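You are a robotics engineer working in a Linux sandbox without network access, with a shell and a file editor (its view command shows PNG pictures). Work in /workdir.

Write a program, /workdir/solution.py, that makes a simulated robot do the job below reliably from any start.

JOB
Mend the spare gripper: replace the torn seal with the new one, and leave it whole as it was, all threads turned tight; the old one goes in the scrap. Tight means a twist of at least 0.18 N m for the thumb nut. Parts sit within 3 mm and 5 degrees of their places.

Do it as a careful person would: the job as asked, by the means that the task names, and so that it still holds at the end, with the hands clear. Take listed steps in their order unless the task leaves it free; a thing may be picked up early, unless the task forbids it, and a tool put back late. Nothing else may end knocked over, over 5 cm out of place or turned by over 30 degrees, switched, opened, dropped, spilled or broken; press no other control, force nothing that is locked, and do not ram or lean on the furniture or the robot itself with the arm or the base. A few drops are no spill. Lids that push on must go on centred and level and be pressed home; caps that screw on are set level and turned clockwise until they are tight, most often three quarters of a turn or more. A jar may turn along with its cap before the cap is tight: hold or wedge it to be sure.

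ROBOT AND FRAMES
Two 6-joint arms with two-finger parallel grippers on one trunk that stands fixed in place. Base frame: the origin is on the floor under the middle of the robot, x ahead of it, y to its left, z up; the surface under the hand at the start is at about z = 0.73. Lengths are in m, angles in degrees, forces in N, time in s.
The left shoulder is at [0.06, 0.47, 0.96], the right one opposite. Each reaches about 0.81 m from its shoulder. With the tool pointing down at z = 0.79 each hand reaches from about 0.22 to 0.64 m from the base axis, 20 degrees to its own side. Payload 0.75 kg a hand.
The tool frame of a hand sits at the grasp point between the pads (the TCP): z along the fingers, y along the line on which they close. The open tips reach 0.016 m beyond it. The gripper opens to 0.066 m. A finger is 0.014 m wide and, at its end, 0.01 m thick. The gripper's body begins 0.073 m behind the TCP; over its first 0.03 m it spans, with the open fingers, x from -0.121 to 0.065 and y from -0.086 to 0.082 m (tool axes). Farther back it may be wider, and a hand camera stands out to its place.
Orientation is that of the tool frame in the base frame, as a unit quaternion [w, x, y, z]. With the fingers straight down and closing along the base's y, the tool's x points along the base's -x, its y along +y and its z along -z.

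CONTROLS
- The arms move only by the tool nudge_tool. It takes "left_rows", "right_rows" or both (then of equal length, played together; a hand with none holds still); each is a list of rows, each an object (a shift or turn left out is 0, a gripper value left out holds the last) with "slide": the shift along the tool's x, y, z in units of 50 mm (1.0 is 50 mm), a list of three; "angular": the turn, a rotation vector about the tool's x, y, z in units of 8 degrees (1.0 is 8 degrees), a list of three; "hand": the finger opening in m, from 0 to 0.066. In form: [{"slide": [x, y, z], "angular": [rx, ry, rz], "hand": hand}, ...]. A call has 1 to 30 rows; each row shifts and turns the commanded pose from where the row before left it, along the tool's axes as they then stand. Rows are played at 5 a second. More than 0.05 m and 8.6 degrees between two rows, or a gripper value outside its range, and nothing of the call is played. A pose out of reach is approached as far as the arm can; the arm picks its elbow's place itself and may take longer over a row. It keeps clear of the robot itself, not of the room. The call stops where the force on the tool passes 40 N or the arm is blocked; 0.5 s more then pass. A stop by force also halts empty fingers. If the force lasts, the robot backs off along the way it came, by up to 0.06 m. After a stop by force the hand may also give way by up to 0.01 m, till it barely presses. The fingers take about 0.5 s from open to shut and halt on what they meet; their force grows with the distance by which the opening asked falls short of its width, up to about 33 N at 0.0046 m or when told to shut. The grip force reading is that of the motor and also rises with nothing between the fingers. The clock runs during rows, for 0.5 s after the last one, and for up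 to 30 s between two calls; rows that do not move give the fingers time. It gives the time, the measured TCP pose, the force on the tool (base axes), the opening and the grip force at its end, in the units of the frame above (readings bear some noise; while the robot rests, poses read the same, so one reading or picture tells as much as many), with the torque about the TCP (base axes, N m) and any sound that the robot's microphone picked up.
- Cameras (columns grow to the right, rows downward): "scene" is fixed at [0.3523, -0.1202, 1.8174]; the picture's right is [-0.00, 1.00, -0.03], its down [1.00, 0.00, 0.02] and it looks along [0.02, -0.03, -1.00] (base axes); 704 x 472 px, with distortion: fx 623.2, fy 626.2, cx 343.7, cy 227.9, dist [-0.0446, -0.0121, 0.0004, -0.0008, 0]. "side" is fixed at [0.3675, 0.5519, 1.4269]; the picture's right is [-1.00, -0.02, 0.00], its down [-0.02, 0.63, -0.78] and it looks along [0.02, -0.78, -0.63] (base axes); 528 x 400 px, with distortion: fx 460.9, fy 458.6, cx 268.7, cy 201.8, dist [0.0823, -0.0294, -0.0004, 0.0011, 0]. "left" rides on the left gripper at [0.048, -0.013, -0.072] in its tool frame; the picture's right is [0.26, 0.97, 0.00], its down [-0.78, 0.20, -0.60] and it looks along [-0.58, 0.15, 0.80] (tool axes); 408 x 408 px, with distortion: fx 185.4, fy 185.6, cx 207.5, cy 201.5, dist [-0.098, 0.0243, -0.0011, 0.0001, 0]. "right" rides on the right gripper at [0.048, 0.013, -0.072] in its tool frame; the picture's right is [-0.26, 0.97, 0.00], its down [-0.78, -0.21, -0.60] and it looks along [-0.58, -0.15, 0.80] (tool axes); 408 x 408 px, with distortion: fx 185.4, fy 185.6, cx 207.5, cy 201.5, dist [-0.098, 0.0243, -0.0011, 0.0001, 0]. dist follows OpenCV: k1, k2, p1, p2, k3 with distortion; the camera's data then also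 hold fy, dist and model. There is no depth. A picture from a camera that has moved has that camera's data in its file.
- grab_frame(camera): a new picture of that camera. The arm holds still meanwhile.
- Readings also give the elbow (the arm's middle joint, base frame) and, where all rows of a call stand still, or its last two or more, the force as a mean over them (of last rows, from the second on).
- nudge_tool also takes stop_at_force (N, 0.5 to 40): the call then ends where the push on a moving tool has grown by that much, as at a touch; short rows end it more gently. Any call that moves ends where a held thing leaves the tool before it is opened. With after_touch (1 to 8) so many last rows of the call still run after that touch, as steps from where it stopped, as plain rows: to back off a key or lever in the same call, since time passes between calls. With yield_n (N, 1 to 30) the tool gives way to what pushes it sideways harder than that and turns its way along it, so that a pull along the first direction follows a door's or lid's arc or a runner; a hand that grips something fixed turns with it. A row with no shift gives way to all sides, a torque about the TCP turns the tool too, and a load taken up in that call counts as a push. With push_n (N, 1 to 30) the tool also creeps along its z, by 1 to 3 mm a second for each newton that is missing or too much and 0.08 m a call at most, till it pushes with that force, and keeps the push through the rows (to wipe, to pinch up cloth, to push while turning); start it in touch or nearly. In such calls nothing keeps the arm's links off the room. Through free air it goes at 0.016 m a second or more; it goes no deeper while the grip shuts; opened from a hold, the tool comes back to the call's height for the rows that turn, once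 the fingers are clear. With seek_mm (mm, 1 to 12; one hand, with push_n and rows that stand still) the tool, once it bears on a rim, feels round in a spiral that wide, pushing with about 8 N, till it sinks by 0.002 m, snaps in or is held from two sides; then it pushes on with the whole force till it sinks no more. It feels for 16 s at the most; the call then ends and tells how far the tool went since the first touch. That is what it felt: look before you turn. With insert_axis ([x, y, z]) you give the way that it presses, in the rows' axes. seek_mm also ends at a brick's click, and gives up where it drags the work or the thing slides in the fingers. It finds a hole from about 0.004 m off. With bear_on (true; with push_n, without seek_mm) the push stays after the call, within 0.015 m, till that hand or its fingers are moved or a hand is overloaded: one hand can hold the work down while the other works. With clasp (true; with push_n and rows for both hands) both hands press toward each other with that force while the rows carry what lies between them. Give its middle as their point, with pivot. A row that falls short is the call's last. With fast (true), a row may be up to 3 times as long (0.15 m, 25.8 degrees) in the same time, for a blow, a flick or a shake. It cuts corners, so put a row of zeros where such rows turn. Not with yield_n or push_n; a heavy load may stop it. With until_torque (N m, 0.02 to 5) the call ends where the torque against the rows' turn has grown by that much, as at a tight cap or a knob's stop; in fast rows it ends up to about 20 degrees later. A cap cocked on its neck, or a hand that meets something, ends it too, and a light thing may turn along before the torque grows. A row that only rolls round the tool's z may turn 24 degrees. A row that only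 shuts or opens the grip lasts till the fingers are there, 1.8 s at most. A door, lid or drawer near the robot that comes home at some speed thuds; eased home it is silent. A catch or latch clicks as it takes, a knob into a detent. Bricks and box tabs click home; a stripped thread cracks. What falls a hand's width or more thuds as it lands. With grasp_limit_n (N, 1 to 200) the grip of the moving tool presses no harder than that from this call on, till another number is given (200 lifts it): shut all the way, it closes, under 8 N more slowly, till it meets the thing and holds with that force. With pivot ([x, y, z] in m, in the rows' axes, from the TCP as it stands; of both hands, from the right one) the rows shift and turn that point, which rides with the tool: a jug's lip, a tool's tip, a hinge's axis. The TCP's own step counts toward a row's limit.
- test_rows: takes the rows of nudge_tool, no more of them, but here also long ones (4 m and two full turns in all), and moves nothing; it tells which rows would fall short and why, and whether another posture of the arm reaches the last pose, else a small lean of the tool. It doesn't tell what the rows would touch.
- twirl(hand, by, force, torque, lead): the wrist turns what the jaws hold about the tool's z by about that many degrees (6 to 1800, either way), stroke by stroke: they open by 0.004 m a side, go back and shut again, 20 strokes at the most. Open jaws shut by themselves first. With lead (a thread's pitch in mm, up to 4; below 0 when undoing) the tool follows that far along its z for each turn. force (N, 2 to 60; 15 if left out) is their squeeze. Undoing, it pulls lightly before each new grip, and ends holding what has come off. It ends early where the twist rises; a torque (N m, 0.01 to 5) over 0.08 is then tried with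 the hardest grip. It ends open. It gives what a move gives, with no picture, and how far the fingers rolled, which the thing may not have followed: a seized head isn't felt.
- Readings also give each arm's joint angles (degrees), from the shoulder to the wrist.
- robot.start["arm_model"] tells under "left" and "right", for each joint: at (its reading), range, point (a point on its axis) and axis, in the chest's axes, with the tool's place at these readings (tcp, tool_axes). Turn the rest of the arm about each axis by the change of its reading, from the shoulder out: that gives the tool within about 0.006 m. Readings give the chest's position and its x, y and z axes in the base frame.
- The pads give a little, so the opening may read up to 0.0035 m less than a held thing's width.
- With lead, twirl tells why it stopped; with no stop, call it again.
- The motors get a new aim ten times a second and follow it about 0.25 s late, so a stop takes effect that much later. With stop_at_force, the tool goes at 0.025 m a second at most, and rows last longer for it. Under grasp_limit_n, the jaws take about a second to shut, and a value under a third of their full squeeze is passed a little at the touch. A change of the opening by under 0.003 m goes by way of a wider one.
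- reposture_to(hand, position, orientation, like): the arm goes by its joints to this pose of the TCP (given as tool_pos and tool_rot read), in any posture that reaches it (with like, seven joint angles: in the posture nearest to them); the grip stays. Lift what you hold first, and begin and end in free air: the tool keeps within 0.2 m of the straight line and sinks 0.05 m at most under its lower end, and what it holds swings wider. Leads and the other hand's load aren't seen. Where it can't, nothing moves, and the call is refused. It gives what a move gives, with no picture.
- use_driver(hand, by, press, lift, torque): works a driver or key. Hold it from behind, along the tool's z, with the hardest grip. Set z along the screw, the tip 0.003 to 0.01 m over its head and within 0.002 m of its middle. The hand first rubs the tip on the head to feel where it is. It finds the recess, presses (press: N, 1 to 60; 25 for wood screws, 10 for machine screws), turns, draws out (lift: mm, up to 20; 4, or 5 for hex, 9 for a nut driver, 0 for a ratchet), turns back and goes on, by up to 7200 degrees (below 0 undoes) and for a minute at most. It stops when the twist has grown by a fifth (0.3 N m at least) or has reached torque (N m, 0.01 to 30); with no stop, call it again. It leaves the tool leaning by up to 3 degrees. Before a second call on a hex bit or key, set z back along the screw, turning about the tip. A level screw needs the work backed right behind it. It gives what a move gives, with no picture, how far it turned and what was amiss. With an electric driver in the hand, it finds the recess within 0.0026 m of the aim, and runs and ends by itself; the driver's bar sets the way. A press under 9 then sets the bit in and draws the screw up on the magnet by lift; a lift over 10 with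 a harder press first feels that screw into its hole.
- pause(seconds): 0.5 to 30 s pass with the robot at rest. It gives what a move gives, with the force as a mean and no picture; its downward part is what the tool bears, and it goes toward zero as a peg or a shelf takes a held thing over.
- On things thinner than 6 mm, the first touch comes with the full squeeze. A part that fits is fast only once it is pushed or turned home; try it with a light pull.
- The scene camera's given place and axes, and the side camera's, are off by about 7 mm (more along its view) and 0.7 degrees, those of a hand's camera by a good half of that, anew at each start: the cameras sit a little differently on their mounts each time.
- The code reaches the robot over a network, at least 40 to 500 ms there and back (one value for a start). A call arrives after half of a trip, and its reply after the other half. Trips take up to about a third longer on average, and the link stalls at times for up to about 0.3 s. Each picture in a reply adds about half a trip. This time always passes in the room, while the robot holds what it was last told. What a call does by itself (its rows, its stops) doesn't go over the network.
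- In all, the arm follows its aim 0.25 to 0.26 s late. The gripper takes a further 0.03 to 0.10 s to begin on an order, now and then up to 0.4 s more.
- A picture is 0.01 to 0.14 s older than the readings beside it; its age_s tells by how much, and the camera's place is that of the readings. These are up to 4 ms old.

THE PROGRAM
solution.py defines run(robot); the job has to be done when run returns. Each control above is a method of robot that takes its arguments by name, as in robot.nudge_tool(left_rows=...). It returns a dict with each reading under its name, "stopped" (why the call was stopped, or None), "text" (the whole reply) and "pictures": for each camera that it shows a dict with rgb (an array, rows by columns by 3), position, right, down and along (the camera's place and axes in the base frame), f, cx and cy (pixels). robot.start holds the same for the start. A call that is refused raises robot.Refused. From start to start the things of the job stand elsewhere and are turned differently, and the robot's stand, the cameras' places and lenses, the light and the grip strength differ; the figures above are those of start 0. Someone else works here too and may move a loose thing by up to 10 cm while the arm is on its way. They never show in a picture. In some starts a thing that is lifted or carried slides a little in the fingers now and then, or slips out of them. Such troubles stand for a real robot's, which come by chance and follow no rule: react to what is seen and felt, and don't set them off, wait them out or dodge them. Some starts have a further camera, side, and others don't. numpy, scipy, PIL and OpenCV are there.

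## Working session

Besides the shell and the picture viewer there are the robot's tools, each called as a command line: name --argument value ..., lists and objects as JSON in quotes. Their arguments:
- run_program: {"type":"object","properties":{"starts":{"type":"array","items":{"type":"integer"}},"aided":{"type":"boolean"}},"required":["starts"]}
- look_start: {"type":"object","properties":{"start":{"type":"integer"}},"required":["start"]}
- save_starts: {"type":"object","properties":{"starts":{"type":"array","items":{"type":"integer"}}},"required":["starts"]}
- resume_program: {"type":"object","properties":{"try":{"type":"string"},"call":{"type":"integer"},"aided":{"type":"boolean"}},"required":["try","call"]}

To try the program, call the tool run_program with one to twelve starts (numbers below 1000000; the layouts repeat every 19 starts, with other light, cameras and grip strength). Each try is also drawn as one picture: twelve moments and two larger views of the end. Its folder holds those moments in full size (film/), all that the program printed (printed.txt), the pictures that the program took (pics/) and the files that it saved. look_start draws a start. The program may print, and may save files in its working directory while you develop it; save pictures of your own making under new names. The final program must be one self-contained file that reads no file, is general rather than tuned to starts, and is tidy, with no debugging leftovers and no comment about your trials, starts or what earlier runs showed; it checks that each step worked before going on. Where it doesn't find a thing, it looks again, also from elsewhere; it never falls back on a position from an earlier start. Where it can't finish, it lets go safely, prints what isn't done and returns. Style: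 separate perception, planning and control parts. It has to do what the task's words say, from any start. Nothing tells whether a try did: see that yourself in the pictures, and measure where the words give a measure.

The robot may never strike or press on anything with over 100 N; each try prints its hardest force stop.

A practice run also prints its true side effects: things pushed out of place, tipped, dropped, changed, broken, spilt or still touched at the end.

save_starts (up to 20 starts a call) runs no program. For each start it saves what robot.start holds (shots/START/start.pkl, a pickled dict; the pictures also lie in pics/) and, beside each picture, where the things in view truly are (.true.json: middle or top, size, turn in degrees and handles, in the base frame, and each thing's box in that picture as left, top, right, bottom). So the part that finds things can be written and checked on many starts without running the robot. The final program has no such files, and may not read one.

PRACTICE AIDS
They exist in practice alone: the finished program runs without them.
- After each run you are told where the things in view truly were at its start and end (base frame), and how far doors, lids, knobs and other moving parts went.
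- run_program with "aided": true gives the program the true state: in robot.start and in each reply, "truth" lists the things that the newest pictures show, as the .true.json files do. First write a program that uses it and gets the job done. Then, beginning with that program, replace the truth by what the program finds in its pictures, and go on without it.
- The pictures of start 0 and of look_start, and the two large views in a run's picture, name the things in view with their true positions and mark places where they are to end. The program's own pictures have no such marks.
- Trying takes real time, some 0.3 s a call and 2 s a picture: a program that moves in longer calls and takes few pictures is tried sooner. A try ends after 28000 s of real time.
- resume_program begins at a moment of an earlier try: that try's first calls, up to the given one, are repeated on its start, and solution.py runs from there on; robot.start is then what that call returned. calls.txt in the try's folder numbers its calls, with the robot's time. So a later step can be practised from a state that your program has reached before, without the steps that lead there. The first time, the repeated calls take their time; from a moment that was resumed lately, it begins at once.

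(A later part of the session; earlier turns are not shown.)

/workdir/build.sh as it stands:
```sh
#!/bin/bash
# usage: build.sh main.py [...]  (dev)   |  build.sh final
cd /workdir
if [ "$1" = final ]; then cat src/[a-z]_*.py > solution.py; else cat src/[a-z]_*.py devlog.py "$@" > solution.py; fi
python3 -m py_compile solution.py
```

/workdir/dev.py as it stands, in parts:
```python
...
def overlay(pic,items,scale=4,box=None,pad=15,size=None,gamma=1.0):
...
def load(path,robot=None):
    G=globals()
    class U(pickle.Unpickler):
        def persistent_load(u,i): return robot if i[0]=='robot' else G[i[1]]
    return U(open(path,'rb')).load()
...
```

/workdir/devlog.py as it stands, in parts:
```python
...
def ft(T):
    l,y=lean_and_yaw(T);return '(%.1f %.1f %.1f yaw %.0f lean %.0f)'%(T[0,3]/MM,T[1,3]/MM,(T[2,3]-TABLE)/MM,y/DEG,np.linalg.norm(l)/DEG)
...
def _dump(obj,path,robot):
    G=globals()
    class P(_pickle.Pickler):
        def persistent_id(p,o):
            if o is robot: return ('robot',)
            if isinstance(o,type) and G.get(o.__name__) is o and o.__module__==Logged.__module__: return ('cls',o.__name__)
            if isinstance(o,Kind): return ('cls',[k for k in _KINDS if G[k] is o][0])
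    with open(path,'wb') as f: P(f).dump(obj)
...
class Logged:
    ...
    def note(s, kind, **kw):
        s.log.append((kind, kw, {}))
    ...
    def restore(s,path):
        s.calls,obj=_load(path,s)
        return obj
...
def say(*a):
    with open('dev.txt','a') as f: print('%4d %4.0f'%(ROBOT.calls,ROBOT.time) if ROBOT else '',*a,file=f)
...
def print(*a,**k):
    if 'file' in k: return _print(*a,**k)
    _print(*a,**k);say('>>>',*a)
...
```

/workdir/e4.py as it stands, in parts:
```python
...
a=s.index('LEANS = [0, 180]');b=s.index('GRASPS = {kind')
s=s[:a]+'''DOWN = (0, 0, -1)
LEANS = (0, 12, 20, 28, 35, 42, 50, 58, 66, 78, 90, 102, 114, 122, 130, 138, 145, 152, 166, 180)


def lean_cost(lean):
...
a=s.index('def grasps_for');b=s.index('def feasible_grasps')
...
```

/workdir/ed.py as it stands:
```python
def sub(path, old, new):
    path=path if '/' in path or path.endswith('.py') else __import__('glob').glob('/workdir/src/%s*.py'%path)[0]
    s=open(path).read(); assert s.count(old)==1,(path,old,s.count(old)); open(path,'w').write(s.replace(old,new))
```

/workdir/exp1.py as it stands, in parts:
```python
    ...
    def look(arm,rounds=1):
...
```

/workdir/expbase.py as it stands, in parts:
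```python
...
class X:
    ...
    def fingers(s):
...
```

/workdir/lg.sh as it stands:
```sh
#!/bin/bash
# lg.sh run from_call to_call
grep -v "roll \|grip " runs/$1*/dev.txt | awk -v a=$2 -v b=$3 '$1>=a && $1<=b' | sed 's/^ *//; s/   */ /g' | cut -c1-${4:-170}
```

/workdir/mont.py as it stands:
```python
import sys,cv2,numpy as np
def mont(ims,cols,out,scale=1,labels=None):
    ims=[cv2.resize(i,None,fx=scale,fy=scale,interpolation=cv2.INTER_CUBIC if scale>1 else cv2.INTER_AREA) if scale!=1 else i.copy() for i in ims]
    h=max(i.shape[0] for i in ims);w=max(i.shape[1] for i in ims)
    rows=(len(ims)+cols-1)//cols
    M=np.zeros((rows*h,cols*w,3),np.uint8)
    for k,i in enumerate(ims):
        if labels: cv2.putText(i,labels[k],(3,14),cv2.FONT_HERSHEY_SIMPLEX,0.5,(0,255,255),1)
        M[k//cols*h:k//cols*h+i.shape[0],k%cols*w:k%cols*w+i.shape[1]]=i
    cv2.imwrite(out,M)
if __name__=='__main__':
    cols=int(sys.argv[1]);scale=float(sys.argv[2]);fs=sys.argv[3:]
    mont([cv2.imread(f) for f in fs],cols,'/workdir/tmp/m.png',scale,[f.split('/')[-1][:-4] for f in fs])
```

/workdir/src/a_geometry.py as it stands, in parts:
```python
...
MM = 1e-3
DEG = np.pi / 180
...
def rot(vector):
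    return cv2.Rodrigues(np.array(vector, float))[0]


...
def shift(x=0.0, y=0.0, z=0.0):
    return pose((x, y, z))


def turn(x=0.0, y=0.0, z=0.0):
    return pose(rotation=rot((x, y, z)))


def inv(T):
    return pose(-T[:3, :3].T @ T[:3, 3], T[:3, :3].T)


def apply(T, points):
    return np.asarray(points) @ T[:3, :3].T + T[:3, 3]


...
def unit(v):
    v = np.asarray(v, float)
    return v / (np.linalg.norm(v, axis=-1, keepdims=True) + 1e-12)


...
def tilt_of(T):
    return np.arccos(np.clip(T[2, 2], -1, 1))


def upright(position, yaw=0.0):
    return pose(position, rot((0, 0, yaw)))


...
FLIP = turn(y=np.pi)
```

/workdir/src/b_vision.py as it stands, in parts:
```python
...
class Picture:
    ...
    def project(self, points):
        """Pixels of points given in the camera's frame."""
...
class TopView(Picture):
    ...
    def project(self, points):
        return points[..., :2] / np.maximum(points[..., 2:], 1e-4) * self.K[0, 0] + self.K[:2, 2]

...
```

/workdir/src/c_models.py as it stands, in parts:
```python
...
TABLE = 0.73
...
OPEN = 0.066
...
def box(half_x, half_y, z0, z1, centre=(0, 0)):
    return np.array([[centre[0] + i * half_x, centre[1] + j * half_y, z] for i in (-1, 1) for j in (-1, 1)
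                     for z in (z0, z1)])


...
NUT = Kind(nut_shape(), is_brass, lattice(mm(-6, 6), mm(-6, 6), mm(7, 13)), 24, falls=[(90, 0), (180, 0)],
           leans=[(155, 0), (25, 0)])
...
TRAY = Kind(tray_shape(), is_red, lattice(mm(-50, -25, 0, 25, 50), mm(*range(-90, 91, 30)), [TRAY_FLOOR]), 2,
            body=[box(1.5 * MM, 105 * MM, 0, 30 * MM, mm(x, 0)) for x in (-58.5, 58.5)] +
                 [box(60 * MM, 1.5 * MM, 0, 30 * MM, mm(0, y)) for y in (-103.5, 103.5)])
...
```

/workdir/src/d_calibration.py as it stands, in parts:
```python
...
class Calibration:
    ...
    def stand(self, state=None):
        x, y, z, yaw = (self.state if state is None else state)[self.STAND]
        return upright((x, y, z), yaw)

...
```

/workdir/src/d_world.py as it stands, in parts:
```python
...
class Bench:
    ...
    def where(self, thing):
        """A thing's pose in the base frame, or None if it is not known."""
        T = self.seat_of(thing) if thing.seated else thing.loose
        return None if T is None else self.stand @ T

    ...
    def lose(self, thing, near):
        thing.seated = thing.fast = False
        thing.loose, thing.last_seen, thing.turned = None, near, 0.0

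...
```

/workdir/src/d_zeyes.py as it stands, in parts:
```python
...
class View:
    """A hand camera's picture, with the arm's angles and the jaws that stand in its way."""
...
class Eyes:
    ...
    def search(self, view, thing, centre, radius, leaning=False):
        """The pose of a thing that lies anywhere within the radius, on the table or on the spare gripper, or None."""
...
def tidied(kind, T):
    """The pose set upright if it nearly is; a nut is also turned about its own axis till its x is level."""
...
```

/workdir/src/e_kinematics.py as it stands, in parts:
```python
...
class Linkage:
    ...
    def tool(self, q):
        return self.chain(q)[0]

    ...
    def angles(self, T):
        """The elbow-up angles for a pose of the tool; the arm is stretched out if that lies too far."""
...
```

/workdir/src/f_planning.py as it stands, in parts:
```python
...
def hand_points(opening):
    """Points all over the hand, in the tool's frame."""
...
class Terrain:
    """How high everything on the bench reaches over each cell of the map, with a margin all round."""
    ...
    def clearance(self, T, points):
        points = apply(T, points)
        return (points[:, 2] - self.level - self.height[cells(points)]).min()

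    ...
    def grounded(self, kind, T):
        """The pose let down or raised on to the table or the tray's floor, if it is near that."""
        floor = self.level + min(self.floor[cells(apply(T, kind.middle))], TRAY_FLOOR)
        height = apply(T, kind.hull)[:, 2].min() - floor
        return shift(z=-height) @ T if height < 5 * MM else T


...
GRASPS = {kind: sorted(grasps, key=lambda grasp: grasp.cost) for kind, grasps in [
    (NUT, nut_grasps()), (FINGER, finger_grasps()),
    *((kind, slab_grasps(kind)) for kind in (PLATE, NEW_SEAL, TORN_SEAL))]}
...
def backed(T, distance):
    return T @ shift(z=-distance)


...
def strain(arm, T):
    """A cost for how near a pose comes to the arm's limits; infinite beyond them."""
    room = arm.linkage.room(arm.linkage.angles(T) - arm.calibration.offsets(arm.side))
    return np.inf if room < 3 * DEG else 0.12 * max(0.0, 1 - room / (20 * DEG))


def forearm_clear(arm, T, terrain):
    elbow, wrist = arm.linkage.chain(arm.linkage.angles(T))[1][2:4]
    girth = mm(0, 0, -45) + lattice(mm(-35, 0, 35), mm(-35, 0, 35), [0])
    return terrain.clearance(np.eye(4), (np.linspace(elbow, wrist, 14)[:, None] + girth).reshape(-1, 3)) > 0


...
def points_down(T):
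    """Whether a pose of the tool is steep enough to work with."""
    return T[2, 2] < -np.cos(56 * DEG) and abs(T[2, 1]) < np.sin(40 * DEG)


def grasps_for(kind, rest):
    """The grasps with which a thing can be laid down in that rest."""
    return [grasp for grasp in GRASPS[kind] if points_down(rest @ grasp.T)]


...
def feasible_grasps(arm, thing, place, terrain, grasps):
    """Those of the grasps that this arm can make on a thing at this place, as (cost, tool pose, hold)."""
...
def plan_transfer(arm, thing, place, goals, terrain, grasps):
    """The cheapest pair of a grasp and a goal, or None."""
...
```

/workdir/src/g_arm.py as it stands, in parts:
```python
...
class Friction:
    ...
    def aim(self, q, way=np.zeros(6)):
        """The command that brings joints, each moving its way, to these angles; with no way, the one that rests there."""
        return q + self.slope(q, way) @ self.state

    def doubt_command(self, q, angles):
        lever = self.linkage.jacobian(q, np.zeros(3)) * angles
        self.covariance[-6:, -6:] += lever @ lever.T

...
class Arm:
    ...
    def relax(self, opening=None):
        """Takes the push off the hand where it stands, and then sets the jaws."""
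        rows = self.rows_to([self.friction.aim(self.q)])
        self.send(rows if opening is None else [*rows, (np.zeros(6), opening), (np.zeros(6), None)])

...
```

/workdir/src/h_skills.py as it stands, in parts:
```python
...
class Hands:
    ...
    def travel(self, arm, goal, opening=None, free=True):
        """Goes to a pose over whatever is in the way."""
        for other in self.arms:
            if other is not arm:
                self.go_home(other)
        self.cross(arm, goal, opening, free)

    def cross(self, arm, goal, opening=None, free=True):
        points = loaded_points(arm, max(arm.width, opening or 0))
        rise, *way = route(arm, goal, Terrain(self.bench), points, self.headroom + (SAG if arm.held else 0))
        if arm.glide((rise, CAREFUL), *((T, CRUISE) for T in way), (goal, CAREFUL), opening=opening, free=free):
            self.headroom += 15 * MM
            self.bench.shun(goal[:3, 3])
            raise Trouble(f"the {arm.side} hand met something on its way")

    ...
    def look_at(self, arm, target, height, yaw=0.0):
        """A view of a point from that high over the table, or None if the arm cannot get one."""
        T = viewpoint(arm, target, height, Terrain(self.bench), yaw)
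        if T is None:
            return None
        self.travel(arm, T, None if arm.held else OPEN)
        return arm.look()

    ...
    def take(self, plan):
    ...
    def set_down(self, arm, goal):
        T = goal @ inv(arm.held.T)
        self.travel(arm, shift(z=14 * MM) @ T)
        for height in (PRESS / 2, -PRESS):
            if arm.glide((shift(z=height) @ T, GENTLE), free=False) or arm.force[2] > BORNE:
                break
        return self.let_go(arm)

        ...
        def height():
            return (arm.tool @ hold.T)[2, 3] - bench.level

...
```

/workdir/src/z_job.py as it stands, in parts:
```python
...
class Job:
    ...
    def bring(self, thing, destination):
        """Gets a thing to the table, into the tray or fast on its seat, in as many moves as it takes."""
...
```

```bash
cd /workdir && cat > x_ds.py <<'E'

def adopt(robot,path):
    """a job from a checkpoint, continued at a later call"""
    job=robot.restore(path)
    for arm in job.arms:
        arm.reply=robot.start;arm.held=None
        arm.command=arm.linkage.tool(arm.friction.aim(arm.q));arm.friction.doubt_command(arm.q,.7*DEG)
    return job
def main(robot):
    job=adopt(robot,CK);h=job.hands;b=job.bench;out=[]
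    for arm in job.arms: arm.relax(OPEN)
    robot.grab_frame(camera='scene');truth=robot.truth
    for t in truth:
        if t['name'] in('thumb nut','gripper finger') and 'centre' in t: say(t)
    odd=[t for t in truth if t['name'] in('thumb nut','gripper finger') and 'centre' in t and (t.get('tilt',0)>20 or t['name']=='thumb nut' and t['centre'][2]<.8)]
    rng=np.random.default_rng(1)
    for t in odd:
        c=np.array(t['centre'])
        for k in range(9):
            arm=job.arms[0]
            off=rng.uniform(-1,1,2)*(.1 if k<4 else .02)
            v=h.look_at(arm,c+(*off,0),.2 if k<6 else max(.07,c[2]-TABLE+.05),rng.choice([0,90,-90,45,-45])*DEG)
            if v: out.append((v.raw,arm.side,arm.width,t))
    _dump((job,out,truth),'views.pkl',robot)
E
echo "CK='/workdir/runs/025_start42/ck_08.pkl'" > x_ck.py; ./build.sh x_ds.py x_ck.py
```

```text
(no output)
```

resume_program --try "runs/025_start42" --call 234 --aided true

```text
start 42: the program ran to its end; ended at 727 s after 62 calls; force stops 0; side effects: none; picture: runs/026_start42/film.png
truly, at the start (base frame, m): seal middle [0.396, 0.103, 0.749], turned -78.0 degrees; cover plate middle [0.414, -0.13, 0.856], turned -90.0 degrees; thumb nut middle [0.414, -0.067, 0.869], turned -90.0 degrees; gripper finger middle [0.414, -0.107, 0.901], turned -90.0 degrees; thumb nut middle [0.414, -0.193, 0.869], turned -90.0 degrees; gripper finger middle [0.414, -0.153, 0.901], turned 90.0 degrees; torn seal middle [0.414, -0.13, 0.847], turned -90.0 degrees; scrap top [0.504, -0.4, 0.733], turned -90.0 degrees; scrap tray middle [0.504, -0.4, 0.745], turned -90.0 degrees; seal block middle [0.396, 0.103, 0.737], turned -78.0 degrees; leaflet middle [0.675, -0.042, 0.863],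 turned -86.0 degrees
truly, at the end (base frame, m): seal middle [0.415, -0.129, 0.847], turned -90.0 degrees; cover plate middle [0.415, -0.129, 0.856], turned -90.0 degrees; thumb nut middle [0.283, -0.116, 0.742], turned -16.0 degrees; gripper finger middle [0.387, -0.503, 0.769], turned -150.0 degrees; thumb nut middle [0.28, -0.143, 0.738], turned 119.0 degrees; gripper finger middle [0.506, -0.181, 0.743], turned 117.0 degrees; torn seal middle [0.507, -0.399, 0.739], turned -90.0 degrees; scrap top [0.499, -0.4, 0.733], turned -90.0 degrees; leaflet middle [0.675, -0.042, 0.863], turned -86.0 degrees; scrap tray middle [0.499, -0.4, 0.745], turned -90.0 degrees; garnish board middle [0.349, 0.445, 0.803], turned 0.0 degrees; garnish board middle [0.349, 0.49, 0.803], turned 0.0 degrees; garnish board middle [0.349, 0.535, 0.803], turned 0.0 degrees; seal block middle [0.395, 0.104, 0.737], turned -78.0 degrees; board block middle [0.349, 0.49, 0.743], turned -90.0 degrees; beaker middle [0.514, 0.445, 0.771], turned 90.0 degrees
```

```bash
cd /workdir && head -8 runs/026_start42/dev.txt | cut -c1-400; cat > t22.py <<'E'
"""offline search on saved views"""
from dev import *
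import sys,time
class R: Refused=Exception
def views(run):
    job,out,truth=load('runs/%s/views.pkl'%run,R())
    for raw,side,width,t in out:
        arm=[a for a in job.arms if a.side==side][0];arm.reply={**arm.reply,side+'_gripper_width':width}
        yield job,View(arm,raw),t
if __name__=='__main__':
  ims=[]
  for job,v,t in views(sys.argv[1]):
    b=job.bench;thing=b.nuts[0] if t['name']=='thumb nut' else b.fingers[0];c=np.array(t['centre'])
    for o in b.nuts+b.fingers: b.lose(o,c)
    px=v.picture.project(apply(inv(v.camera),c[None]))[0];d=apply(inv(v.camera),c)[2];r=int((25 if thing.kind is NUT else 55)*MM*185/d)
    res=[job.hands.eyes.search(v,thing,c,.03,l) for l in(False,True)]
    print(t['name'],t['tilt'],'d %.0f'%(d/MM),*[None if T is None else 'tilt %.0f err %s'%(tilt_of(T)/DEG,(c-apply(T,thing.kind.middle))/MM) for T in res])
    x,y=int(px[0]),int(px[1]);box=(max(x-r,0),max(y-r,0),min(x+r,408),min(y+r,408))
    if box[2]>box[0]+5 and box[3]>box[1]+5:
        im=overlay(v.picture,[(thing.kind.shape,inv(v.camera)@T,()) for T in res[1:] if T is not None] or [(thing.kind.shape,shift(z=-1),())],box=box,size=150)
        ims.append(np.pad(im,((0,152-im.shape[0]),(0,152-im.shape[1]),(0,0))))
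  while len(ims)%9: ims.append(ims[0]*0)
  cv2.imwrite('tmp/m.png',np.vstack([np.hstack(ims[i:i+9]) for i in range(0,len(ims),9)]))
E
python3 t22.py 026_start42
```

```text
 224  595 {'name': 'thumb nut', 'centre': [0.283, -0.116, 0.742], 'size': [0.026, 0.025, 0.016], 'yaw': -16.0, 'tilt': 90, 'foot_top_z': [0.726, 0.759]}
 224  595 {'name': 'gripper finger', 'centre': [0.387, -0.503, 0.769], 'size': [0.027, 0.026, 0.078], 'yaw': -150.0, 'tilt': 0, 'foot_top_z': [0.73, 0.808]}
 224  595 {'name': 'thumb nut', 'centre': [0.28, -0.143, 0.738], 'size': [0.026, 0.025, 0.016], 'yaw': 119.0, 'tilt': 0, 'foot_top_z': [0.73, 0.746]}
 224  595 {'name': 'gripper finger', 'centre': [0.506, -0.181, 0.743], 'size': [0.027, 0.026, 0.078], 'yaw': 117.0, 'tilt': 87, 'foot_top_z': [0.728, 0.758]}
 225  599   went right (285.4 -28.2 198.6 yaw 0 lean 0) miss [-0.01 -2.25 -1.21] F [-2.1 -4.9 -1.8]
 227  602   went right (373.4 -152.3 200.2 yaw 0 lean 0) miss [0.67 1.34 0.4 ] F [-1.  -0.9 -0.4]
 229  607   went right (266.9 -50.5 198.1 yaw 90 lean 0) miss [-0.73 -0.02 -1.73] F [-1.6 -3.4 -2.4]
 232  615   went right (292.4 -209.0 200.4 yaw -90 lean 0) miss [-0.51  1.51  0.59] F [-0.5 -0.2  0. ]
thumb nut 90 d 254 tilt 0 err [ 5.95 24.34  4.17] tilt 18 err [ 6.5  24.69  2.39]
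thumb nut 90 d 185 tilt 0 err [ 5.4  23.4   4.17] tilt 0 err [ 5.38 23.28  4.17]
thumb nut 90 d 206 tilt 0 err [ 5.71 24.11  4.17] tilt 0 err [ 5.68 24.27  4.17]
thumb nut 90 d 191 tilt 0 err [  2.38  25.75 -23.46] tilt 0 err [  2.51  25.6  -21.27]
thumb nut 90 d 240 tilt 0 err [ 5.34 24.23  4.17] tilt 17 err [ 4.79 24.88  2.49]
thumb nut 90 d 247 tilt 0 err [ 5.5  23.59  4.17] tilt 0 err [ 5.31 23.51  4.17]
thumb nut 90 d 187 tilt 0 err [ 5.32 23.48  4.17] tilt 0 err [ 4.98 23.28  4.17]
thumb nut 90 d 168 tilt 0 err [ 5.56 24.65  4.17] tilt 0 err [ 5.64 24.9   4.17]
thumb nut 90 d 155 tilt 0 err [ 5.9  24.58  4.17] tilt 22 err [ 7.24 25.41  2.13]
thumb nut 0 d 316 tilt 0 err [ 3.08 -4.17  0.17] tilt 0 err [ 3.3  -4.4   0.17]
thumb nut 0 d 237 tilt 0 err [ 2.56 -3.12  0.17] tilt 0 err [ 2.63 -3.    0.17]
thumb nut 0 d 207 tilt 0 err [ 2.26 -2.62  0.17] tilt 9 err [ 2.24 -2.58 -0.85]
thumb nut 0 d 204 tilt 0 err [  0.46  -0.76 -25.85] tilt 0 err [ 2.09 -3.49  0.17]
thumb nut 0 d 241 tilt 0 err [ 2.27 -3.73  0.17] tilt 0 err [ 1.99 -3.7   0.17]
thumb nut 0 d 242 tilt 0 err [ 2.25 -3.94  0.17] tilt 0 err [ 2.21 -4.1   0.17]
thumb nut 0 d 170 tilt 0 err [ 2.49 -2.96  0.17] tilt 0 err [ 2.63 -2.89  0.17]
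thumb nut 0 d 133 tilt 172 err [ 2.19 -3.97 -1.5 ] tilt 168 err [ 2.35 -3.93 -2.11]
thumb nut 0 d 189 tilt 0 err [ 2.6  -2.37  0.17] tilt 9 err [ 2.75 -2.36 -0.79]
gripper finger 87 d 243 tilt 87 err [ 2.48 -3.59 -0.13] tilt 87 err [ 2.48 -3.59 -0.15]
gripper finger 87 d 258 tilt 88 err [ 1.83 -4.13 -1.69] tilt 88 err [ 2.2  -3.81 -1.15]
gripper finger 87 d 253 tilt 88 err [ 2.07 -3.43  0.03] tilt 89 err [ 2.07 -3.48 -0.18]
gripper finger 87 d 218 tilt 87 err [ 1.85 -3.6   0.16] tilt 86 err [ 1.81 -3.59 -0.05]
gripper finger 87 d 245 tilt 86 err [ 1.6  -3.39 -2.03] tilt 84 err [ 1.89 -3.37 -3.26]
gripper finger 87 d 238 tilt 87 err [ 2.33 -3.36 -0.54] tilt 86 err [ 2.42 -3.36 -0.82]
gripper finger 87 d 155 tilt 87 err [ 1.54 -3.17 -0.17] tilt 87 err [ 1.53 -3.17 -0.17]
gripper finger 87 d 155 tilt 86 err [ 1.83 -3.39 -1.77] tilt 86 err [ 1.87 -3.38 -1.97]
gripper finger 87 d 194 tilt 86 err [ 2.12 -3.08 -0.61] tilt 85 err [ 2.19 -3.05 -0.86]
```

View /workdir/tmp/m.png

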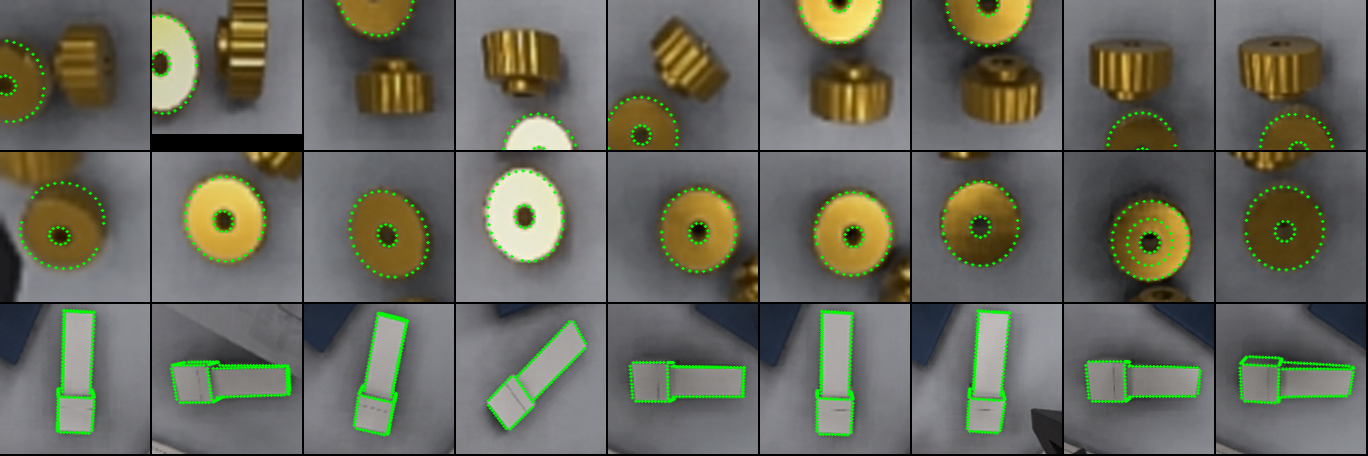

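```bash
cd /workdir && cat > x_ds.py <<'E'

def adopt(robot,path):
    """a job from a checkpoint, continued at a later call"""
    job=robot.restore(path)
    for arm in job.arms: arm.reply=robot.start
    return job
def lay(job,thing,rest,near,spin=None):
    b=job.bench;h=job.hands;arm=job.arms[0];ter=Terrain(b,thing);kind=thing.kind;place=ter.grounded(kind,b.where(thing))
    goals=[(0,upright((*near,b.level),yaw*DEG)@rest) for yaw in range(0,360,15)]
    plan=plan_transfer(arm,thing,place,goals,ter,grasps_for(kind,rest))
    say('lay',plan and ft(plan.tool),plan and ft(plan.goal@inv(plan.hold.T)))
    h.take(plan)
    try: h.set_down(arm,plan.goal)
    except Trouble as e: say('TROUBLE',e);b.note(thing,plan.goal)
def truth_of(robot,job,thing):
    c=apply(job.bench.where(thing) if thing.loose is not None else job.arms[0].tool@job.arms[0].held.T,thing.kind.middle)
    return min([t for t in robot.truth if t['name']=='thumb nut'],key=lambda t:np.linalg.norm(c-t['centre']))
def shoot(robot,job,thing,out,rng):
    b=job.bench;h=job.hands;arm=job.arms[0];c=apply(b.where(thing),NUT.middle)
    for k in range(7):
        yaw=rng.uniform(-150,150)*DEG
        if k<3: v=h.look_at(arm,c+(*rng.uniform(-.1,.1,2),0),.2,yaw)
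        elif k<5: v=h.look_at(arm,c,.062,yaw)
        else: v=h.look_at(arm,c+rot((0,0,yaw))@(.06,0,0),.062,yaw+np.pi*0)
        if v:
            try: out.append((v.raw,arm.side,arm.width,{**truth_of(robot,job,thing),'mode':k,'believed':b.where(thing)}))
            except ValueError: pass
def held(robot,job,thing,out,rng):
    b=job.bench;h=job.hands;arm=job.arms[0];ter=Terrain(b,thing);place=ter.grounded(NUT,b.where(thing))
    g=[g for g in GRASPS[NUT] if (place@g.T)[2,2]<-.99]
    plan=plan_transfer(arm,thing,place,[(0,place)],ter,g);h.take(plan)
    for k in range(3):
        h.travel(arm,upright(((b.stand@thing.seat)[:3,3]+(0,0,.05)) if k else arm.tool[:3,3]+(0,0,.03),rng.uniform(-150,150)*DEG)@FLIP)
        v=arm.look();out.append((v.raw,arm.side,arm.width,{**truth_of(robot,job,thing),'mode':'held','hold':arm.held.T}))
    h.set_down(arm,plan.goal)
def main(robot):
    job=adopt(robot,CK);b=job.bench;out=[];rng=np.random.default_rng(1);nut=b.nuts[0];near=b.where(nut)[:2,3]
    try:
        shoot(robot,job,nut,out,rng);held(robot,job,nut,out,rng)
        lay(job,nut,NUT.rests[1],near);shoot(robot,job,nut,out,rng)
        lay(job,nut,NUT.rests[2],near);shoot(robot,job,nut,out,rng);held(robot,job,nut,out,rng)
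        say('BRING');job.bring(nut,'seat')
    finally: _dump((job,out,None),'views.pkl',robot)
E
for r in 19 26 37; do grep "CHECKPOINT 08" runs/024_start$r/dev.txt; grep -A3 "CHECKPOINT 08" runs/024_start$r/dev.txt | grep plan | cut -c1-120; done; echo "CK='/workdir/runs/024_start26/ck_08.pkl'" > x_ck.py; ./build.sh x_ds.py x_ck.py
```

```text
 204  527 CHECKPOINT 08
 204  527  plan right final cost 0.06 from (281.7 -258.6 -2.6 yaw -0 tilt 0) tool (281.7 -258.6 13.9 yaw -30 lean 0) to 
 212  537 CHECKPOINT 08
 212  537  plan right final cost 0.01 from (570.3 -380.1 -2.6 yaw -0 tilt 0) tool (570.3 -380.1 13.9 yaw -90 lean 0) to 
 207  520 CHECKPOINT 08
 207  520  plan right final cost 0.02 from (581.0 -429.6 -0.6 yaw -0 tilt 0) tool (581.0 -429.6 15.9 yaw -90 lean 0) to 
```

resume_program --try "runs/024_start26" --call 212 --aided true

```text
start 26: the program ran to its end; ended at 622 s after 37 calls; force stops 0; side effects: none; picture: runs/027_start26/film.png
truly, at the start (base frame, m): seal middle [0.496, 0.031, 0.749], turned -80.0 degrees; cover plate middle [0.364, -0.13, 0.856], turned -90.0 degrees; thumb nut middle [0.364, -0.067, 0.869], turned -90.0 degrees; gripper finger middle [0.364, -0.107, 0.901], turned -90.0 degrees; thumb nut middle [0.364, -0.193, 0.869], turned -90.0 degrees; gripper finger middle [0.364, -0.153, 0.901], turned 90.0 degrees; torn seal middle [0.364, -0.13, 0.847], turned -90.0 degrees; scrap top [0.454, -0.4, 0.733], turned -90.0 degrees; scrap tray middle [0.454, -0.4, 0.745], turned -90.0 degrees; seal block middle [0.496, 0.031, 0.737], turned -80.0 degrees; leaflet middle [0.663, -0.054, 0.863], turned -91.0 degrees
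truly, at the end (base frame, m): seal middle [0.365, -0.129, 0.847], turned -90.0 degrees; cover plate middle [0.365, -0.125, 0.877], turned -90.0 degrees; thumb nut middle [0.581, -0.377, 0.738], turned -118.0 degrees; gripper finger middle [0.489, -0.218, 0.769], turned 149.0 degrees; thumb nut middle [0.34, -0.436, 0.738], turned -96.0 degrees; gripper finger middle [0.498, -0.138, 0.769], turned 89.0 degrees; torn seal middle [0.458, -0.4, 0.739], turned -90.0 degrees; scrap top [0.458, -0.4, 0.733], turned -90.0 degrees; scrap tray middle [0.458, -0.4, 0.745], turned -90.0 degrees; garnish board middle [0.299, 0.445, 0.803], turned 0.0 degrees; leaflet middle [0.663, -0.054, 0.863], turned -91.0 degrees; beaker middle [0.464, 0.445, 0.771], turned 90.0 degrees; board block middle [0.299, 0.49, 0.743], turned -90.0 degrees; beaker middle [0.464, 0.545, 0.771], turned 90.0 degrees; seal block middle [0.495, 0.031, 0.737], turned -80.0 degrees
Traceback (most recent call last):
  File "solution.py", line 2520, in run
    try: main(robot)
         ~~~~^^^^^^^
  File "solution.py", line 2562, in main
    lay(job,nut,NUT.rests[1],near);shoot(robot,job,nut,out,rng)
    ~~~^^^^^^^^^^^^^^^^^^^^^^^^^^^
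  File "solution.py", line 2534, in lay
    h.take(plan)
    ~~~~~~^^^^^^
  File "solution.py", line 2057, in take
    arm, hold, thing = plan.arm, plan.hold, plan.hold.thing
                       ^^^^^^^^
AttributeError: 'NoneType' object has no attribute 'arm'
```

```bash
cd /workdir && sed -i "s/nut=b.nuts\[0\];near=b.where(nut)\[:2,3\]/nut=b.nuts[NUT_I];near=b.where(nut)[:2,3]/; s/        say('BRING');job.bring(nut,'seat')/        say('UPRIGHT AGAIN');b.lose(nut,b.where(nut)[:3,3]);job.hands.find(nut);job.advance(nut,'table');job.advance(nut,'table')/" x_ds.py; printf "CK='/workdir/runs/024_start26/ck_08.pkl'\nNUT_I=1\n" > x_ck.py; ./build.sh x_ds.py x_ck.py
```

```text
(no output)
```

resume_program --try "runs/024_start26" --call 212 --aided true

```text
start 26: the program ran to its end; ended at 682 s after 63 calls; force stops 0; side effects: none; picture: runs/028_start26/film.png
truly, at the start (base frame, m): seal middle [0.496, 0.031, 0.749], turned -80.0 degrees; cover plate middle [0.364, -0.13, 0.856], turned -90.0 degrees; thumb nut middle [0.364, -0.067, 0.869], turned -90.0 degrees; gripper finger middle [0.364, -0.107, 0.901], turned -90.0 degrees; thumb nut middle [0.364, -0.193, 0.869], turned -90.0 degrees; gripper finger middle [0.364, -0.153, 0.901], turned 90.0 degrees; torn seal middle [0.364, -0.13, 0.847], turned -90.0 degrees; scrap top [0.454, -0.4, 0.733], turned -90.0 degrees; scrap tray middle [0.454, -0.4, 0.745], turned -90.0 degrees; seal block middle [0.496, 0.031, 0.737], turned -80.0 degrees; leaflet middle [0.663, -0.054, 0.863], turned -91.0 degrees
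truly, at the end (base frame, m): seal middle [0.365, -0.129, 0.847], turned -90.0 degrees; cover plate middle [0.365, -0.125, 0.877], turned -90.0 degrees; thumb nut middle [0.579, -0.378, 0.738], turned -117.0 degrees; gripper finger middle [0.489, -0.218, 0.769], turned 149.0 degrees; thumb nut middle [0.335, -0.44, 0.742], turned 15.0 degrees; gripper finger middle [0.498, -0.138, 0.769], turned 89.0 degrees; torn seal middle [0.458, -0.4, 0.739], turned -90.0 degrees; scrap top [0.458, -0.4, 0.733], turned -90.0 degrees; garnish board middle [0.299, 0.445, 0.803], turned 0.0 degrees; garnish board middle [0.299, 0.49, 0.803], turned 0.0 degrees; garnish board middle [0.299, 0.535, 0.803], turned 0.0 degrees; beaker middle [0.464, 0.445, 0.771], turned 90.0 degrees; scrap tray middle [0.458, -0.4, 0.745], turned -90.0 degrees; board block middle [0.299, 0.49, 0.743], turned -90.0 degrees; beaker middle [0.464, 0.545, 0.771], turned 90.0 degrees
Traceback (most recent call last):
  File "solution.py", line 2520, in run
    try: main(robot)
         ~~~~^^^^^^^
  File "solution.py", line 2563, in main
    lay(job,nut,NUT.rests[2],near);shoot(robot,job,nut,out,rng);held(robot,job,nut,out,rng)
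    ~~~^^^^^^^^^^^^^^^^^^^^^^^^^^^
  File "solution.py", line 2534, in lay
    h.take(plan)
    ~~~~~~^^^^^^
  File "solution.py", line 2057, in take
    arm, hold, thing = plan.arm, plan.hold, plan.hold.thing
                       ^^^^^^^^
AttributeError: 'NoneType' object has no attribute 'arm'
```

```bash
cd /workdir && ls runs | tail -2; ./lg.sh 028 0 999 190 | grep -v "went\|settle"
```

```text
027_start26
028_start26
230 578 locate p8 thumb nut (331.0 -439.2 -2.6 yaw 0 tilt 0) m0.98/n44 [0.8 0.4 0.0 | 0.0 0.0 0.0] true-bel [8.98 3.18 2.56] tilt 0
244 612 let go (329.9 -440.4 -3.3 yaw 0 tilt 0) F [-2.5 -1.1 12.5]
247 616 locate p12 thumb nut (329.7 -440.1 -2.6 yaw 0 tilt 0) m0.93/n44 [-0.2 0.3 0.8 | 0.2 -0.2 -0.2] true-bel [9.27 3.1 2.56] tilt 0
247 616 lay (329.7 -429.8 16.1 yaw -90 lean 50) (327.5 -429.3 24.9 yaw 105 lean 40)
249 621 locate p13 thumb nut (330.4 -438.9 -2.6 yaw 0 tilt 0) m0.91/n52 [0.7 1.2 0.0 | 0.0 0.0 0.0] true-bel [8.59 1.88 2.56] tilt 0
256 641 let go (330.8 -448.5 11.6 yaw -164 tilt 90) F [-1. -0.8 -1.7]
259 645 locate p14 thumb nut (328.6 -449.7 9.6 yaw -165 tilt 90) m0.83/n52 [2.4 -2.1 -0.6 | -0.4 -0.1 -0.2] true-bel [8.51 1.95 2.39] tilt 90
275 682 lay None None
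275 682 >>> Traceback (most recent call last):
275 682 END 21 pictures
```

```bash
cd /workdir && python3 - <<'E'
s=open('x_ds.py').read()
s=s.replace("    plan=plan_transfer(arm,thing,place,goals,ter,grasps_for(kind,rest))\n","    if spin is not None: goals=[g for g in goals if any(c<.45 for c,_,_ in feasible_grasps(arm,thing,g[1],ter,grasps_for(kind,spin)))]\n    plan=plan_transfer(arm,thing,place,goals,ter,grasps_for(kind,rest))\n")
s=s.replace("lay(job,nut,NUT.rests[1],near)","lay(job,nut,NUT.rests[1],near,NUT.rests[2])")
open('x_ds.py','w').write(s)
E
./build.sh x_ds.py x_ck.py
```

```text
(no output)
```

resume_program --try "runs/024_start26" --call 212 --aided true

```text
start 26: the program ran to its end; ended at 615 s after 34 calls; force stops 0; side effects: none; picture: runs/029_start26/film.png
truly, at the start (base frame, m): seal middle [0.496, 0.031, 0.749], turned -80.0 degrees; cover plate middle [0.364, -0.13, 0.856], turned -90.0 degrees; thumb nut middle [0.364, -0.067, 0.869], turned -90.0 degrees; gripper finger middle [0.364, -0.107, 0.901], turned -90.0 degrees; thumb nut middle [0.364, -0.193, 0.869], turned -90.0 degrees; gripper finger middle [0.364, -0.153, 0.901], turned 90.0 degrees; torn seal middle [0.364, -0.13, 0.847], turned -90.0 degrees; scrap top [0.454, -0.4, 0.733], turned -90.0 degrees; scrap tray middle [0.454, -0.4, 0.745], turned -90.0 degrees; seal block middle [0.496, 0.031, 0.737], turned -80.0 degrees; leaflet middle [0.663, -0.054, 0.863], turned -91.0 degrees
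truly, at the end (base frame, m): seal middle [0.365, -0.129, 0.847], turned -90.0 degrees; cover plate middle [0.365, -0.125, 0.877], turned -90.0 degrees; thumb nut middle [0.579, -0.378, 0.738], turned -117.0 degrees; gripper finger middle [0.489, -0.218, 0.769], turned 149.0 degrees; thumb nut middle [0.339, -0.437, 0.738], turned -96.0 degrees; gripper finger middle [0.498, -0.138, 0.769], turned 89.0 degrees; torn seal middle [0.458, -0.4, 0.739], turned -90.0 degrees; scrap top [0.458, -0.4, 0.733], turned -90.0 degrees; scrap tray middle [0.458, -0.4, 0.745], turned -90.0 degrees; garnish board middle [0.299, 0.445, 0.803], turned 0.0 degrees; garnish board middle [0.299, 0.49, 0.803], turned 0.0 degrees; garnish board middle [0.299, 0.535, 0.803], turned 0.0 degrees; beaker middle [0.464, 0.445, 0.771], turned 90.0 degrees; board block middle [0.299, 0.49, 0.743], turned -90.0 degrees; beaker middle [0.464, 0.545, 0.771], turned 90.0 degrees
Traceback (most recent call last):
  File "solution.py", line 2520, in run
    try: main(robot)
         ~~~~^^^^^^^
  File "solution.py", line 2563, in main
    lay(job,nut,NUT.rests[1],near,NUT.rests[2]);shoot(robot,job,nut,out,rng)
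    ~~~^^^^^^^^^^^^^^^^^^^^^^^^^^^^^^^^^^^^^^^^
  File "solution.py", line 2535, in lay
    h.take(plan)
    ~~~~~~^^^^^^
  File "solution.py", line 2057, in take
    arm, hold, thing = plan.arm, plan.hold, plan.hold.thing
                       ^^^^^^^^
AttributeError: 'NoneType' object has no attribute 'arm'
```

```bash
cd /workdir && ./lg.sh 029 0 999 190 | grep -v "went\|settle"
```

```text
230 578 locate p8 thumb nut (331.1 -439.0 -2.6 yaw 0 tilt 0) m0.91/n44 [0.8 0.6 0.0 | 0.0 0.0 0.0] true-bel [8.92 3.02 2.56] tilt 0
243 611 let go (330.2 -439.4 -3.0 yaw 0 tilt 0) F [-6.8 -0.5 12.1]
246 615 locate p12 thumb nut (330.3 -439.5 -2.6 yaw 0 tilt 0) m0.91/n44 [0.1 -0.1 0.4 | -0.0 0.1 -0.1] true-bel [8.7 2.5 2.56] tilt 0
246 615 lay None None
246 615 >>> Traceback (most recent call last):
246 615 END 12 pictures
```

```bash
cd /workdir && cat > e9.py <<'E'
from ed import sub
sub('f_planning','''def best_goal(arm, hold, start, goals, terrain, bound=np.inf):''','''def askew(hold, goal):
    """Where the hand would have to lean too far on to its back, a small thing is let go tilted and drops into place."""
    kind, T = hold.thing.kind, goal @ inv(hold.T)
    angle = min(np.arcsin(T[2, 0]) - 27 * DEG, 0 if kind.slab else (20 if kind is NUT and goal[2, 2] > 0.9 else 12) * DEG)
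    if angle <= 0:
        return goal
    tilted = T @ turn(y=-angle) @ hold.T
    move = apply(goal, kind.middle) - apply(tilted, kind.middle)
    return shift(*move[:2], apply(goal, kind.hull)[:, 2].min() - apply(tilted, kind.hull)[:, 2].min()) @ tilted


def best_goal(arm, hold, start, goals, terrain, bound=np.inf):''')
sub('f_planning','''    for cost, goal in goals:
        T = goal @ back
        if cost >= bound:
            break
        if not points_down(T):
            continue
''','''    for cost, goal in goals:
        if cost >= bound:
            break
        if not points_down(goal @ back):
            continue
        goal = askew(hold, goal)
        T = goal @ back
''')
sub('d_zeyes','''    """The pose set upright if it nearly is; a nut is also turned about its own axis till its x is level."""
    R, axis = T[:3, :3], T[:3, 2]
    if kind is NUT:
        plumb = abs(axis[2]) > np.cos(8 * DEG)
        axis = np.array([0, 0, np.sign(axis[2])]) if plumb else axis
        across = np.array([1.0, 0, 0]) if plumb else unit(np.cross((0, 0, 1), axis))
        R = np.c_[across, np.cross(axis, across), axis]
    elif tilt_of(T) * kind.radius < 2.5 * MM or kind is TRAY:
''','''    """The pose set upright if it nearly is. A nut may also lie flat or on its rim, and has its x level."""
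    R, axis = T[:3, :3], T[:3, 2]
    if kind is NUT:
        plumb, level = abs(axis[2]) > np.cos(24 * DEG), abs(axis[2]) < np.sin(16 * DEG)
        axis = unit(axis * (not plumb, not plumb, not level))
        across = np.array([1.0, 0, 0]) if plumb else unit(np.cross((0, 0, 1), axis))
        R = np.c_[across, np.cross(axis, across), axis]
    elif tilt_of(T) < (2 if kind.slab else 14) * DEG or kind is TRAY:
''')
sub('h_skills','''        self.bench.note(thing, arm.tool @ hold.T)
''','''        self.bench.note(thing, tidied(thing.kind, arm.tool @ hold.T))
''')
E
python3 e9.py; ./build.sh x_ds.py x_ck.py
```

```text
(no output)
```

resume_program --try "runs/024_start26" --call 212 --aided true

```text
start 26: the program ran to its end; ended at 615 s after 34 calls; force stops 0; side effects: none; picture: runs/030_start26/film.png
truly, at the start (base frame, m): seal middle [0.496, 0.031, 0.749], turned -80.0 degrees; cover plate middle [0.364, -0.13, 0.856], turned -90.0 degrees; thumb nut middle [0.364, -0.067, 0.869], turned -90.0 degrees; gripper finger middle [0.364, -0.107, 0.901], turned -90.0 degrees; thumb nut middle [0.364, -0.193, 0.869], turned -90.0 degrees; gripper finger middle [0.364, -0.153, 0.901], turned 90.0 degrees; torn seal middle [0.364, -0.13, 0.847], turned -90.0 degrees; scrap top [0.454, -0.4, 0.733], turned -90.0 degrees; scrap tray middle [0.454, -0.4, 0.745], turned -90.0 degrees; seal block middle [0.496, 0.031, 0.737], turned -80.0 degrees; leaflet middle [0.663, -0.054, 0.863], turned -91.0 degrees
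truly, at the end (base frame, m): seal middle [0.365, -0.129, 0.847], turned -90.0 degrees; cover plate middle [0.365, -0.125, 0.877], turned -90.0 degrees; thumb nut middle [0.579, -0.378, 0.738], turned -117.0 degrees; gripper finger middle [0.489, -0.218, 0.769], turned 149.0 degrees; thumb nut middle [0.34, -0.436, 0.738], turned -94.0 degrees; gripper finger middle [0.498, -0.138, 0.769], turned 89.0 degrees; torn seal middle [0.458, -0.4, 0.739], turned -90.0 degrees; scrap top [0.458, -0.4, 0.733], turned -90.0 degrees; scrap tray middle [0.458, -0.4, 0.745], turned -90.0 degrees; garnish board middle [0.299, 0.445, 0.803], turned 0.0 degrees; garnish board middle [0.299, 0.49, 0.803], turned 0.0 degrees; garnish board middle [0.299, 0.535, 0.803], turned 0.0 degrees; beaker middle [0.464, 0.445, 0.771], turned 90.0 degrees; board block middle [0.299, 0.49, 0.743], turned -90.0 degrees; beaker middle [0.464, 0.545, 0.771], turned 90.0 degrees
Traceback (most recent call last):
  File "solution.py", line 2532, in run
    try: main(robot)
         ~~~~^^^^^^^
  File "solution.py", line 2575, in main
    lay(job,nut,NUT.rests[1],near,NUT.rests[2]);shoot(robot,job,nut,out,rng)
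    ~~~^^^^^^^^^^^^^^^^^^^^^^^^^^^^^^^^^^^^^^^^
  File "solution.py", line 2547, in lay
    h.take(plan)
    ~~~~~~^^^^^^
  File "solution.py", line 2069, in take
    arm, hold, thing = plan.arm, plan.hold, plan.hold.thing
                       ^^^^^^^^
AttributeError: 'NoneType' object has no attribute 'arm'
```

```bash
cd /workdir && ./lg.sh 030 0 999 190 | grep -v "went\|settle"
```

```text
230 578 locate p8 thumb nut (330.8 -439.0 -2.6 yaw 0 tilt 0) m0.98/n44 [0.6 0.6 0.0 | 0.0 0.0 0.0] true-bel [9.18 3.05 2.56] tilt 0
243 610 let go (330.7 -439.1 -3.1 yaw -0 tilt 0) F [-3. -0.7 14.3]
246 614 locate p12 thumb nut (330.6 -439.2 -2.6 yaw 0 tilt 0) m0.95/n44 [0.0 -0.1 0.5 | 0.0 0.0 -0.0] true-bel [9.35 3.21 2.56] tilt 0
246 614 lay None None
246 614 >>> Traceback (most recent call last):
246 614 END 12 pictures
```

```bash
cd /workdir && cat > t23.py <<'E'
from dev import *
class R: Refused=Exception
job=load('runs/024_start26/ck_08.pkl',R())[1];b=job.bench;arm=job.arms[0];ter=Terrain(b,b.nuts[1]);ter.height[:]=np.where(ter.height>.14,ter.height,0);ter.floor[:]=0
print('ranges',np.round(np.array(getattr(arm.linkage,'range',getattr(arm.linkage,'limits',0)))/DEG))
for near in [(.33,-.44),(.42,-.3),(.5,-.45),(.3,-.28),(.56,-.35),(.33,0)]:
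  print(near,'azimuth the tool points to: 0..345')
  for lean in (-45,-35,-25,25,35,45):
    s=''
    for az in range(0,360,15):
        # lean>0: camera down
        T=upright((*near,b.level+.02),az*DEG)@turn(y=-abs(lean)*DEG)@FLIP
        if (T[2,0]<0)!=(lean>0): T=T@turn(z=np.pi)
        assert abs(np.arctan2(T[1,2],T[0,2])-np.arctan2(np.sin(az*DEG),np.cos(az*DEG)))%6.283<.01 or az==180
        q=arm.linkage.angles(T);st=max(strain(arm,T),strain(arm,backed(T,.045)))
        s+='#' if st==np.inf else 'f' if not forearm_clear(arm,T,ter) else 'c' if ter.clearance(T,hand_points(.044))<-.003 else '.'
    print('  %4d'%lean,s)
E
python3 t23.py; cat src/e_kinematics.py | sed -n 1,86p
```

```text
ranges [[-175.  175.]
 [ -93.   81.]
 [  -9.  167.]
 [-175.  175.]
 [-105.  126.]
 [-175.  175.]]
(0.33, -0.44) azimuth the tool points to: 0..345
   -45 ####ccfccccccccccccccf##
   -35 ####.c.c.............c##
   -25 ###c.................cc#
    25 ###.........##.........#
    35 ####.......###........##
    45 #####cfcc..###......c###
(0.42, -0.3) azimuth the tool points to: 0..345
   -45 #####ccccccccccccccfcfcc
   -35 ####.............c.ffc.c
   -25 #####............c.ccc.c
    25 #####........##..c.c.c..
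    35 ####.........##..c.ffc.c
    45 #####........##..c.fcf.c
(0.5, -0.45) azimuth the tool points to: 0..345
   -45 ###ccfffcc#####ccccccc##
   -35 ##..ccccc..............#
   -25 ###..ccc...............#
    25 ###.........#..........#
    35 ##..ccccc...#..........#
    45 ###ccfffcc#####.......##
(0.3, -0.28) azimuth the tool points to: 0..345
   -45 ######cccccccccfcfccffff
   -35 ######......cc.cfc.ccfff
   -25 f#####......cc.ccc.cccff
    25 f#####......c.##cc.cccff
    35 ######......cc##fc.ccfff
    45 ######......cc##cf.cffff
(0.56, -0.35) azimuth the tool points to: 0..345
   -45 ###ccccc##########cccccc
   -35 ###......#########cc....
   -25 ##.........#####fccc....
    25 ##.........#####fccc....
    35 ###......#########cc....
    45 ###.....##########cc....
(0.33, 0) azimuth the tool points to: 0..345
   -45 fff###fffcc###########ff
   -35 fff###fffcc###########ff
   -25 cccc#ccccccc#########ccc
    25 .ccccccccccc#########c..
    35 fff###fffcc###########ff
    45 fff###fffcc###########ff


# ----------------------------------------------------------------------------
# Planning: the arms' geometry
# ----------------------------------------------------------------------------

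def about_y(angle):
    c, s = np.cos(angle), np.sin(angle)
    return np.array([[c, 0, s], [0, 1, 0], [-s, 0, c]])


def about_z(angle):
    c, s = np.cos(angle), np.sin(angle)
    return np.array([[c, -s, 0], [s, c, 0], [0, 0, 1]])


class Linkage:
    """An arm's six angles: waist, shoulder (from upright), elbow, forearm roll, wrist bend and wrist roll."""

    def __init__(self, model, chest):
        points, tcp = apply(chest, model["point"]), apply(chest, model["tcp"])
        self.shoulder = points[1]
        self.upper, self.fore, self.hand = np.linalg.norm(np.diff([*points[[1, 3, 5]], tcp], axis=0), axis=1)
        axes = Rotation.from_matrix(chest[:3, :3] @ np.array(model["tool_axes"]).T).as_matrix()
        joints = [0, 1, 3, 4, 5, 6]
        zero = self.angles(pose(tcp, axes)) - np.array(model["at"])[joints] * DEG
        self.limits = np.array(model["range"])[joints] * DEG + (zero * [0, 1, 1, 0, 1, 0])[:, None]

    def chain(self, q):
        """The tool's pose, and a point on and the direction of each joint's axis."""
        waist = about_z(q[0])
        upper, fore = waist @ about_y(q[1]), waist @ about_y(q[1] + q[2])
        rolled = fore @ about_z(q[3])
        tool = rolled @ about_y(q[4]) @ about_z(q[5])
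        elbow = self.shoulder + self.upper * upper[:, 2]
        wrist = elbow + self.fore * fore[:, 2]
        points = np.array([self.shoulder, self.shoulder, elbow, wrist, wrist, wrist])
        axes = np.array([waist[:, 2], waist[:, 1], waist[:, 1], fore[:, 2], rolled[:, 1], tool[:, 2]])
        return pose(wrist + self.hand * tool[:, 2], tool), points, axes

    def tool(self, q):
        return self.chain(q)[0]

    def jacobian(self, q, point=None):
        T, points, axes = self.chain(q)
        return np.r_[np.cross(axes, (T[:3, 3] if point is None else point) - points).T, axes.T]

    def angles(self, T):
        """The elbow-up angles for a pose of the tool; the arm is stretched out if that lies too far."""
        x, y, z = T[:3, 3] - self.hand * T[:3, 2] - self.shoulder
        waist, out = np.arctan2(y, x), np.hypot(x, y)
        cosine = (out * out + z * z - self.upper ** 2 - self.fore ** 2) / (2 * self.upper * self.fore)
        elbow = np.arccos(np.clip(cosine, -1, 1))
        shoulder = np.arctan2(out, z) - np.arctan2(self.fore * np.sin(elbow), self.upper + self.fore * np.cos(elbow))
        R = (about_z(waist) @ about_y(shoulder + elbow)).T @ T[:3, :3]
        return np.array([waist, shoulder, elbow, np.arctan2(R[1, 2], R[0, 2]),
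                         np.arccos(np.clip(R[2, 2], -1, 1)), np.arctan2(R[2, 1], -R[2, 0])])

    def room(self, q):
        """The least angle by which a posture keeps from a joint's stop, a stretched elbow or a straight wrist."""
        stops = np.minimum(q - self.limits[:, 0], self.limits[:, 1] - q).min()
        return min(stops, q[2] - 14 * DEG, q[4] - 14 * DEG, 110 * DEG - abs(q[3]))


def lean_and_yaw(T):
    """Splits a tool's turn into a yaw about the upright and a lean from pointing straight down."""
    axis = np.cross((0, 0, -1), T[:3, 2])
    lean = unit(axis) * np.arctan2(np.linalg.norm(axis), -T[2, 2])
    return lean, yaw_of(turn(*-lean) @ T @ inv(FLIP))


def trace(start, end, angles_for, pace):
    """Poses a row apart on the straight line to the end, rolling the way that the wrist allows."""
    (lean0, yaw0), (lean1, yaw1) = lean_and_yaw(start), lean_and_yaw(end)
    joints = angles_for(end) - angles_for(start)
    spin = joints[0] - joints[5] + wrap(yaw1 - yaw0 - joints[0] + joints[5])
    line = end[:3, 3] - start[:3, 3]
    count = max(np.linalg.norm(line) / pace, np.hypot(spin, 1.5 * np.linalg.norm(lean1 - lean0)) / (7.8 * DEG))
    return [pose(start[:3, 3] + part * line, rot(lean0 + part * (lean1 - lean0)) @ about_z(yaw0 + part * spin)) @ FLIP
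            for part in np.linspace(0, 1, int(np.ceil(count + 1e-9)) + 1)[1:]]


def eased(path):
    """The path smoothed so that it starts and ends gently."""
    padded = np.r_[path[:1], path, path[-1:], path[-1:]]
    return (padded[:-2] + padded[1:-1] + padded[2:]) / 3
```

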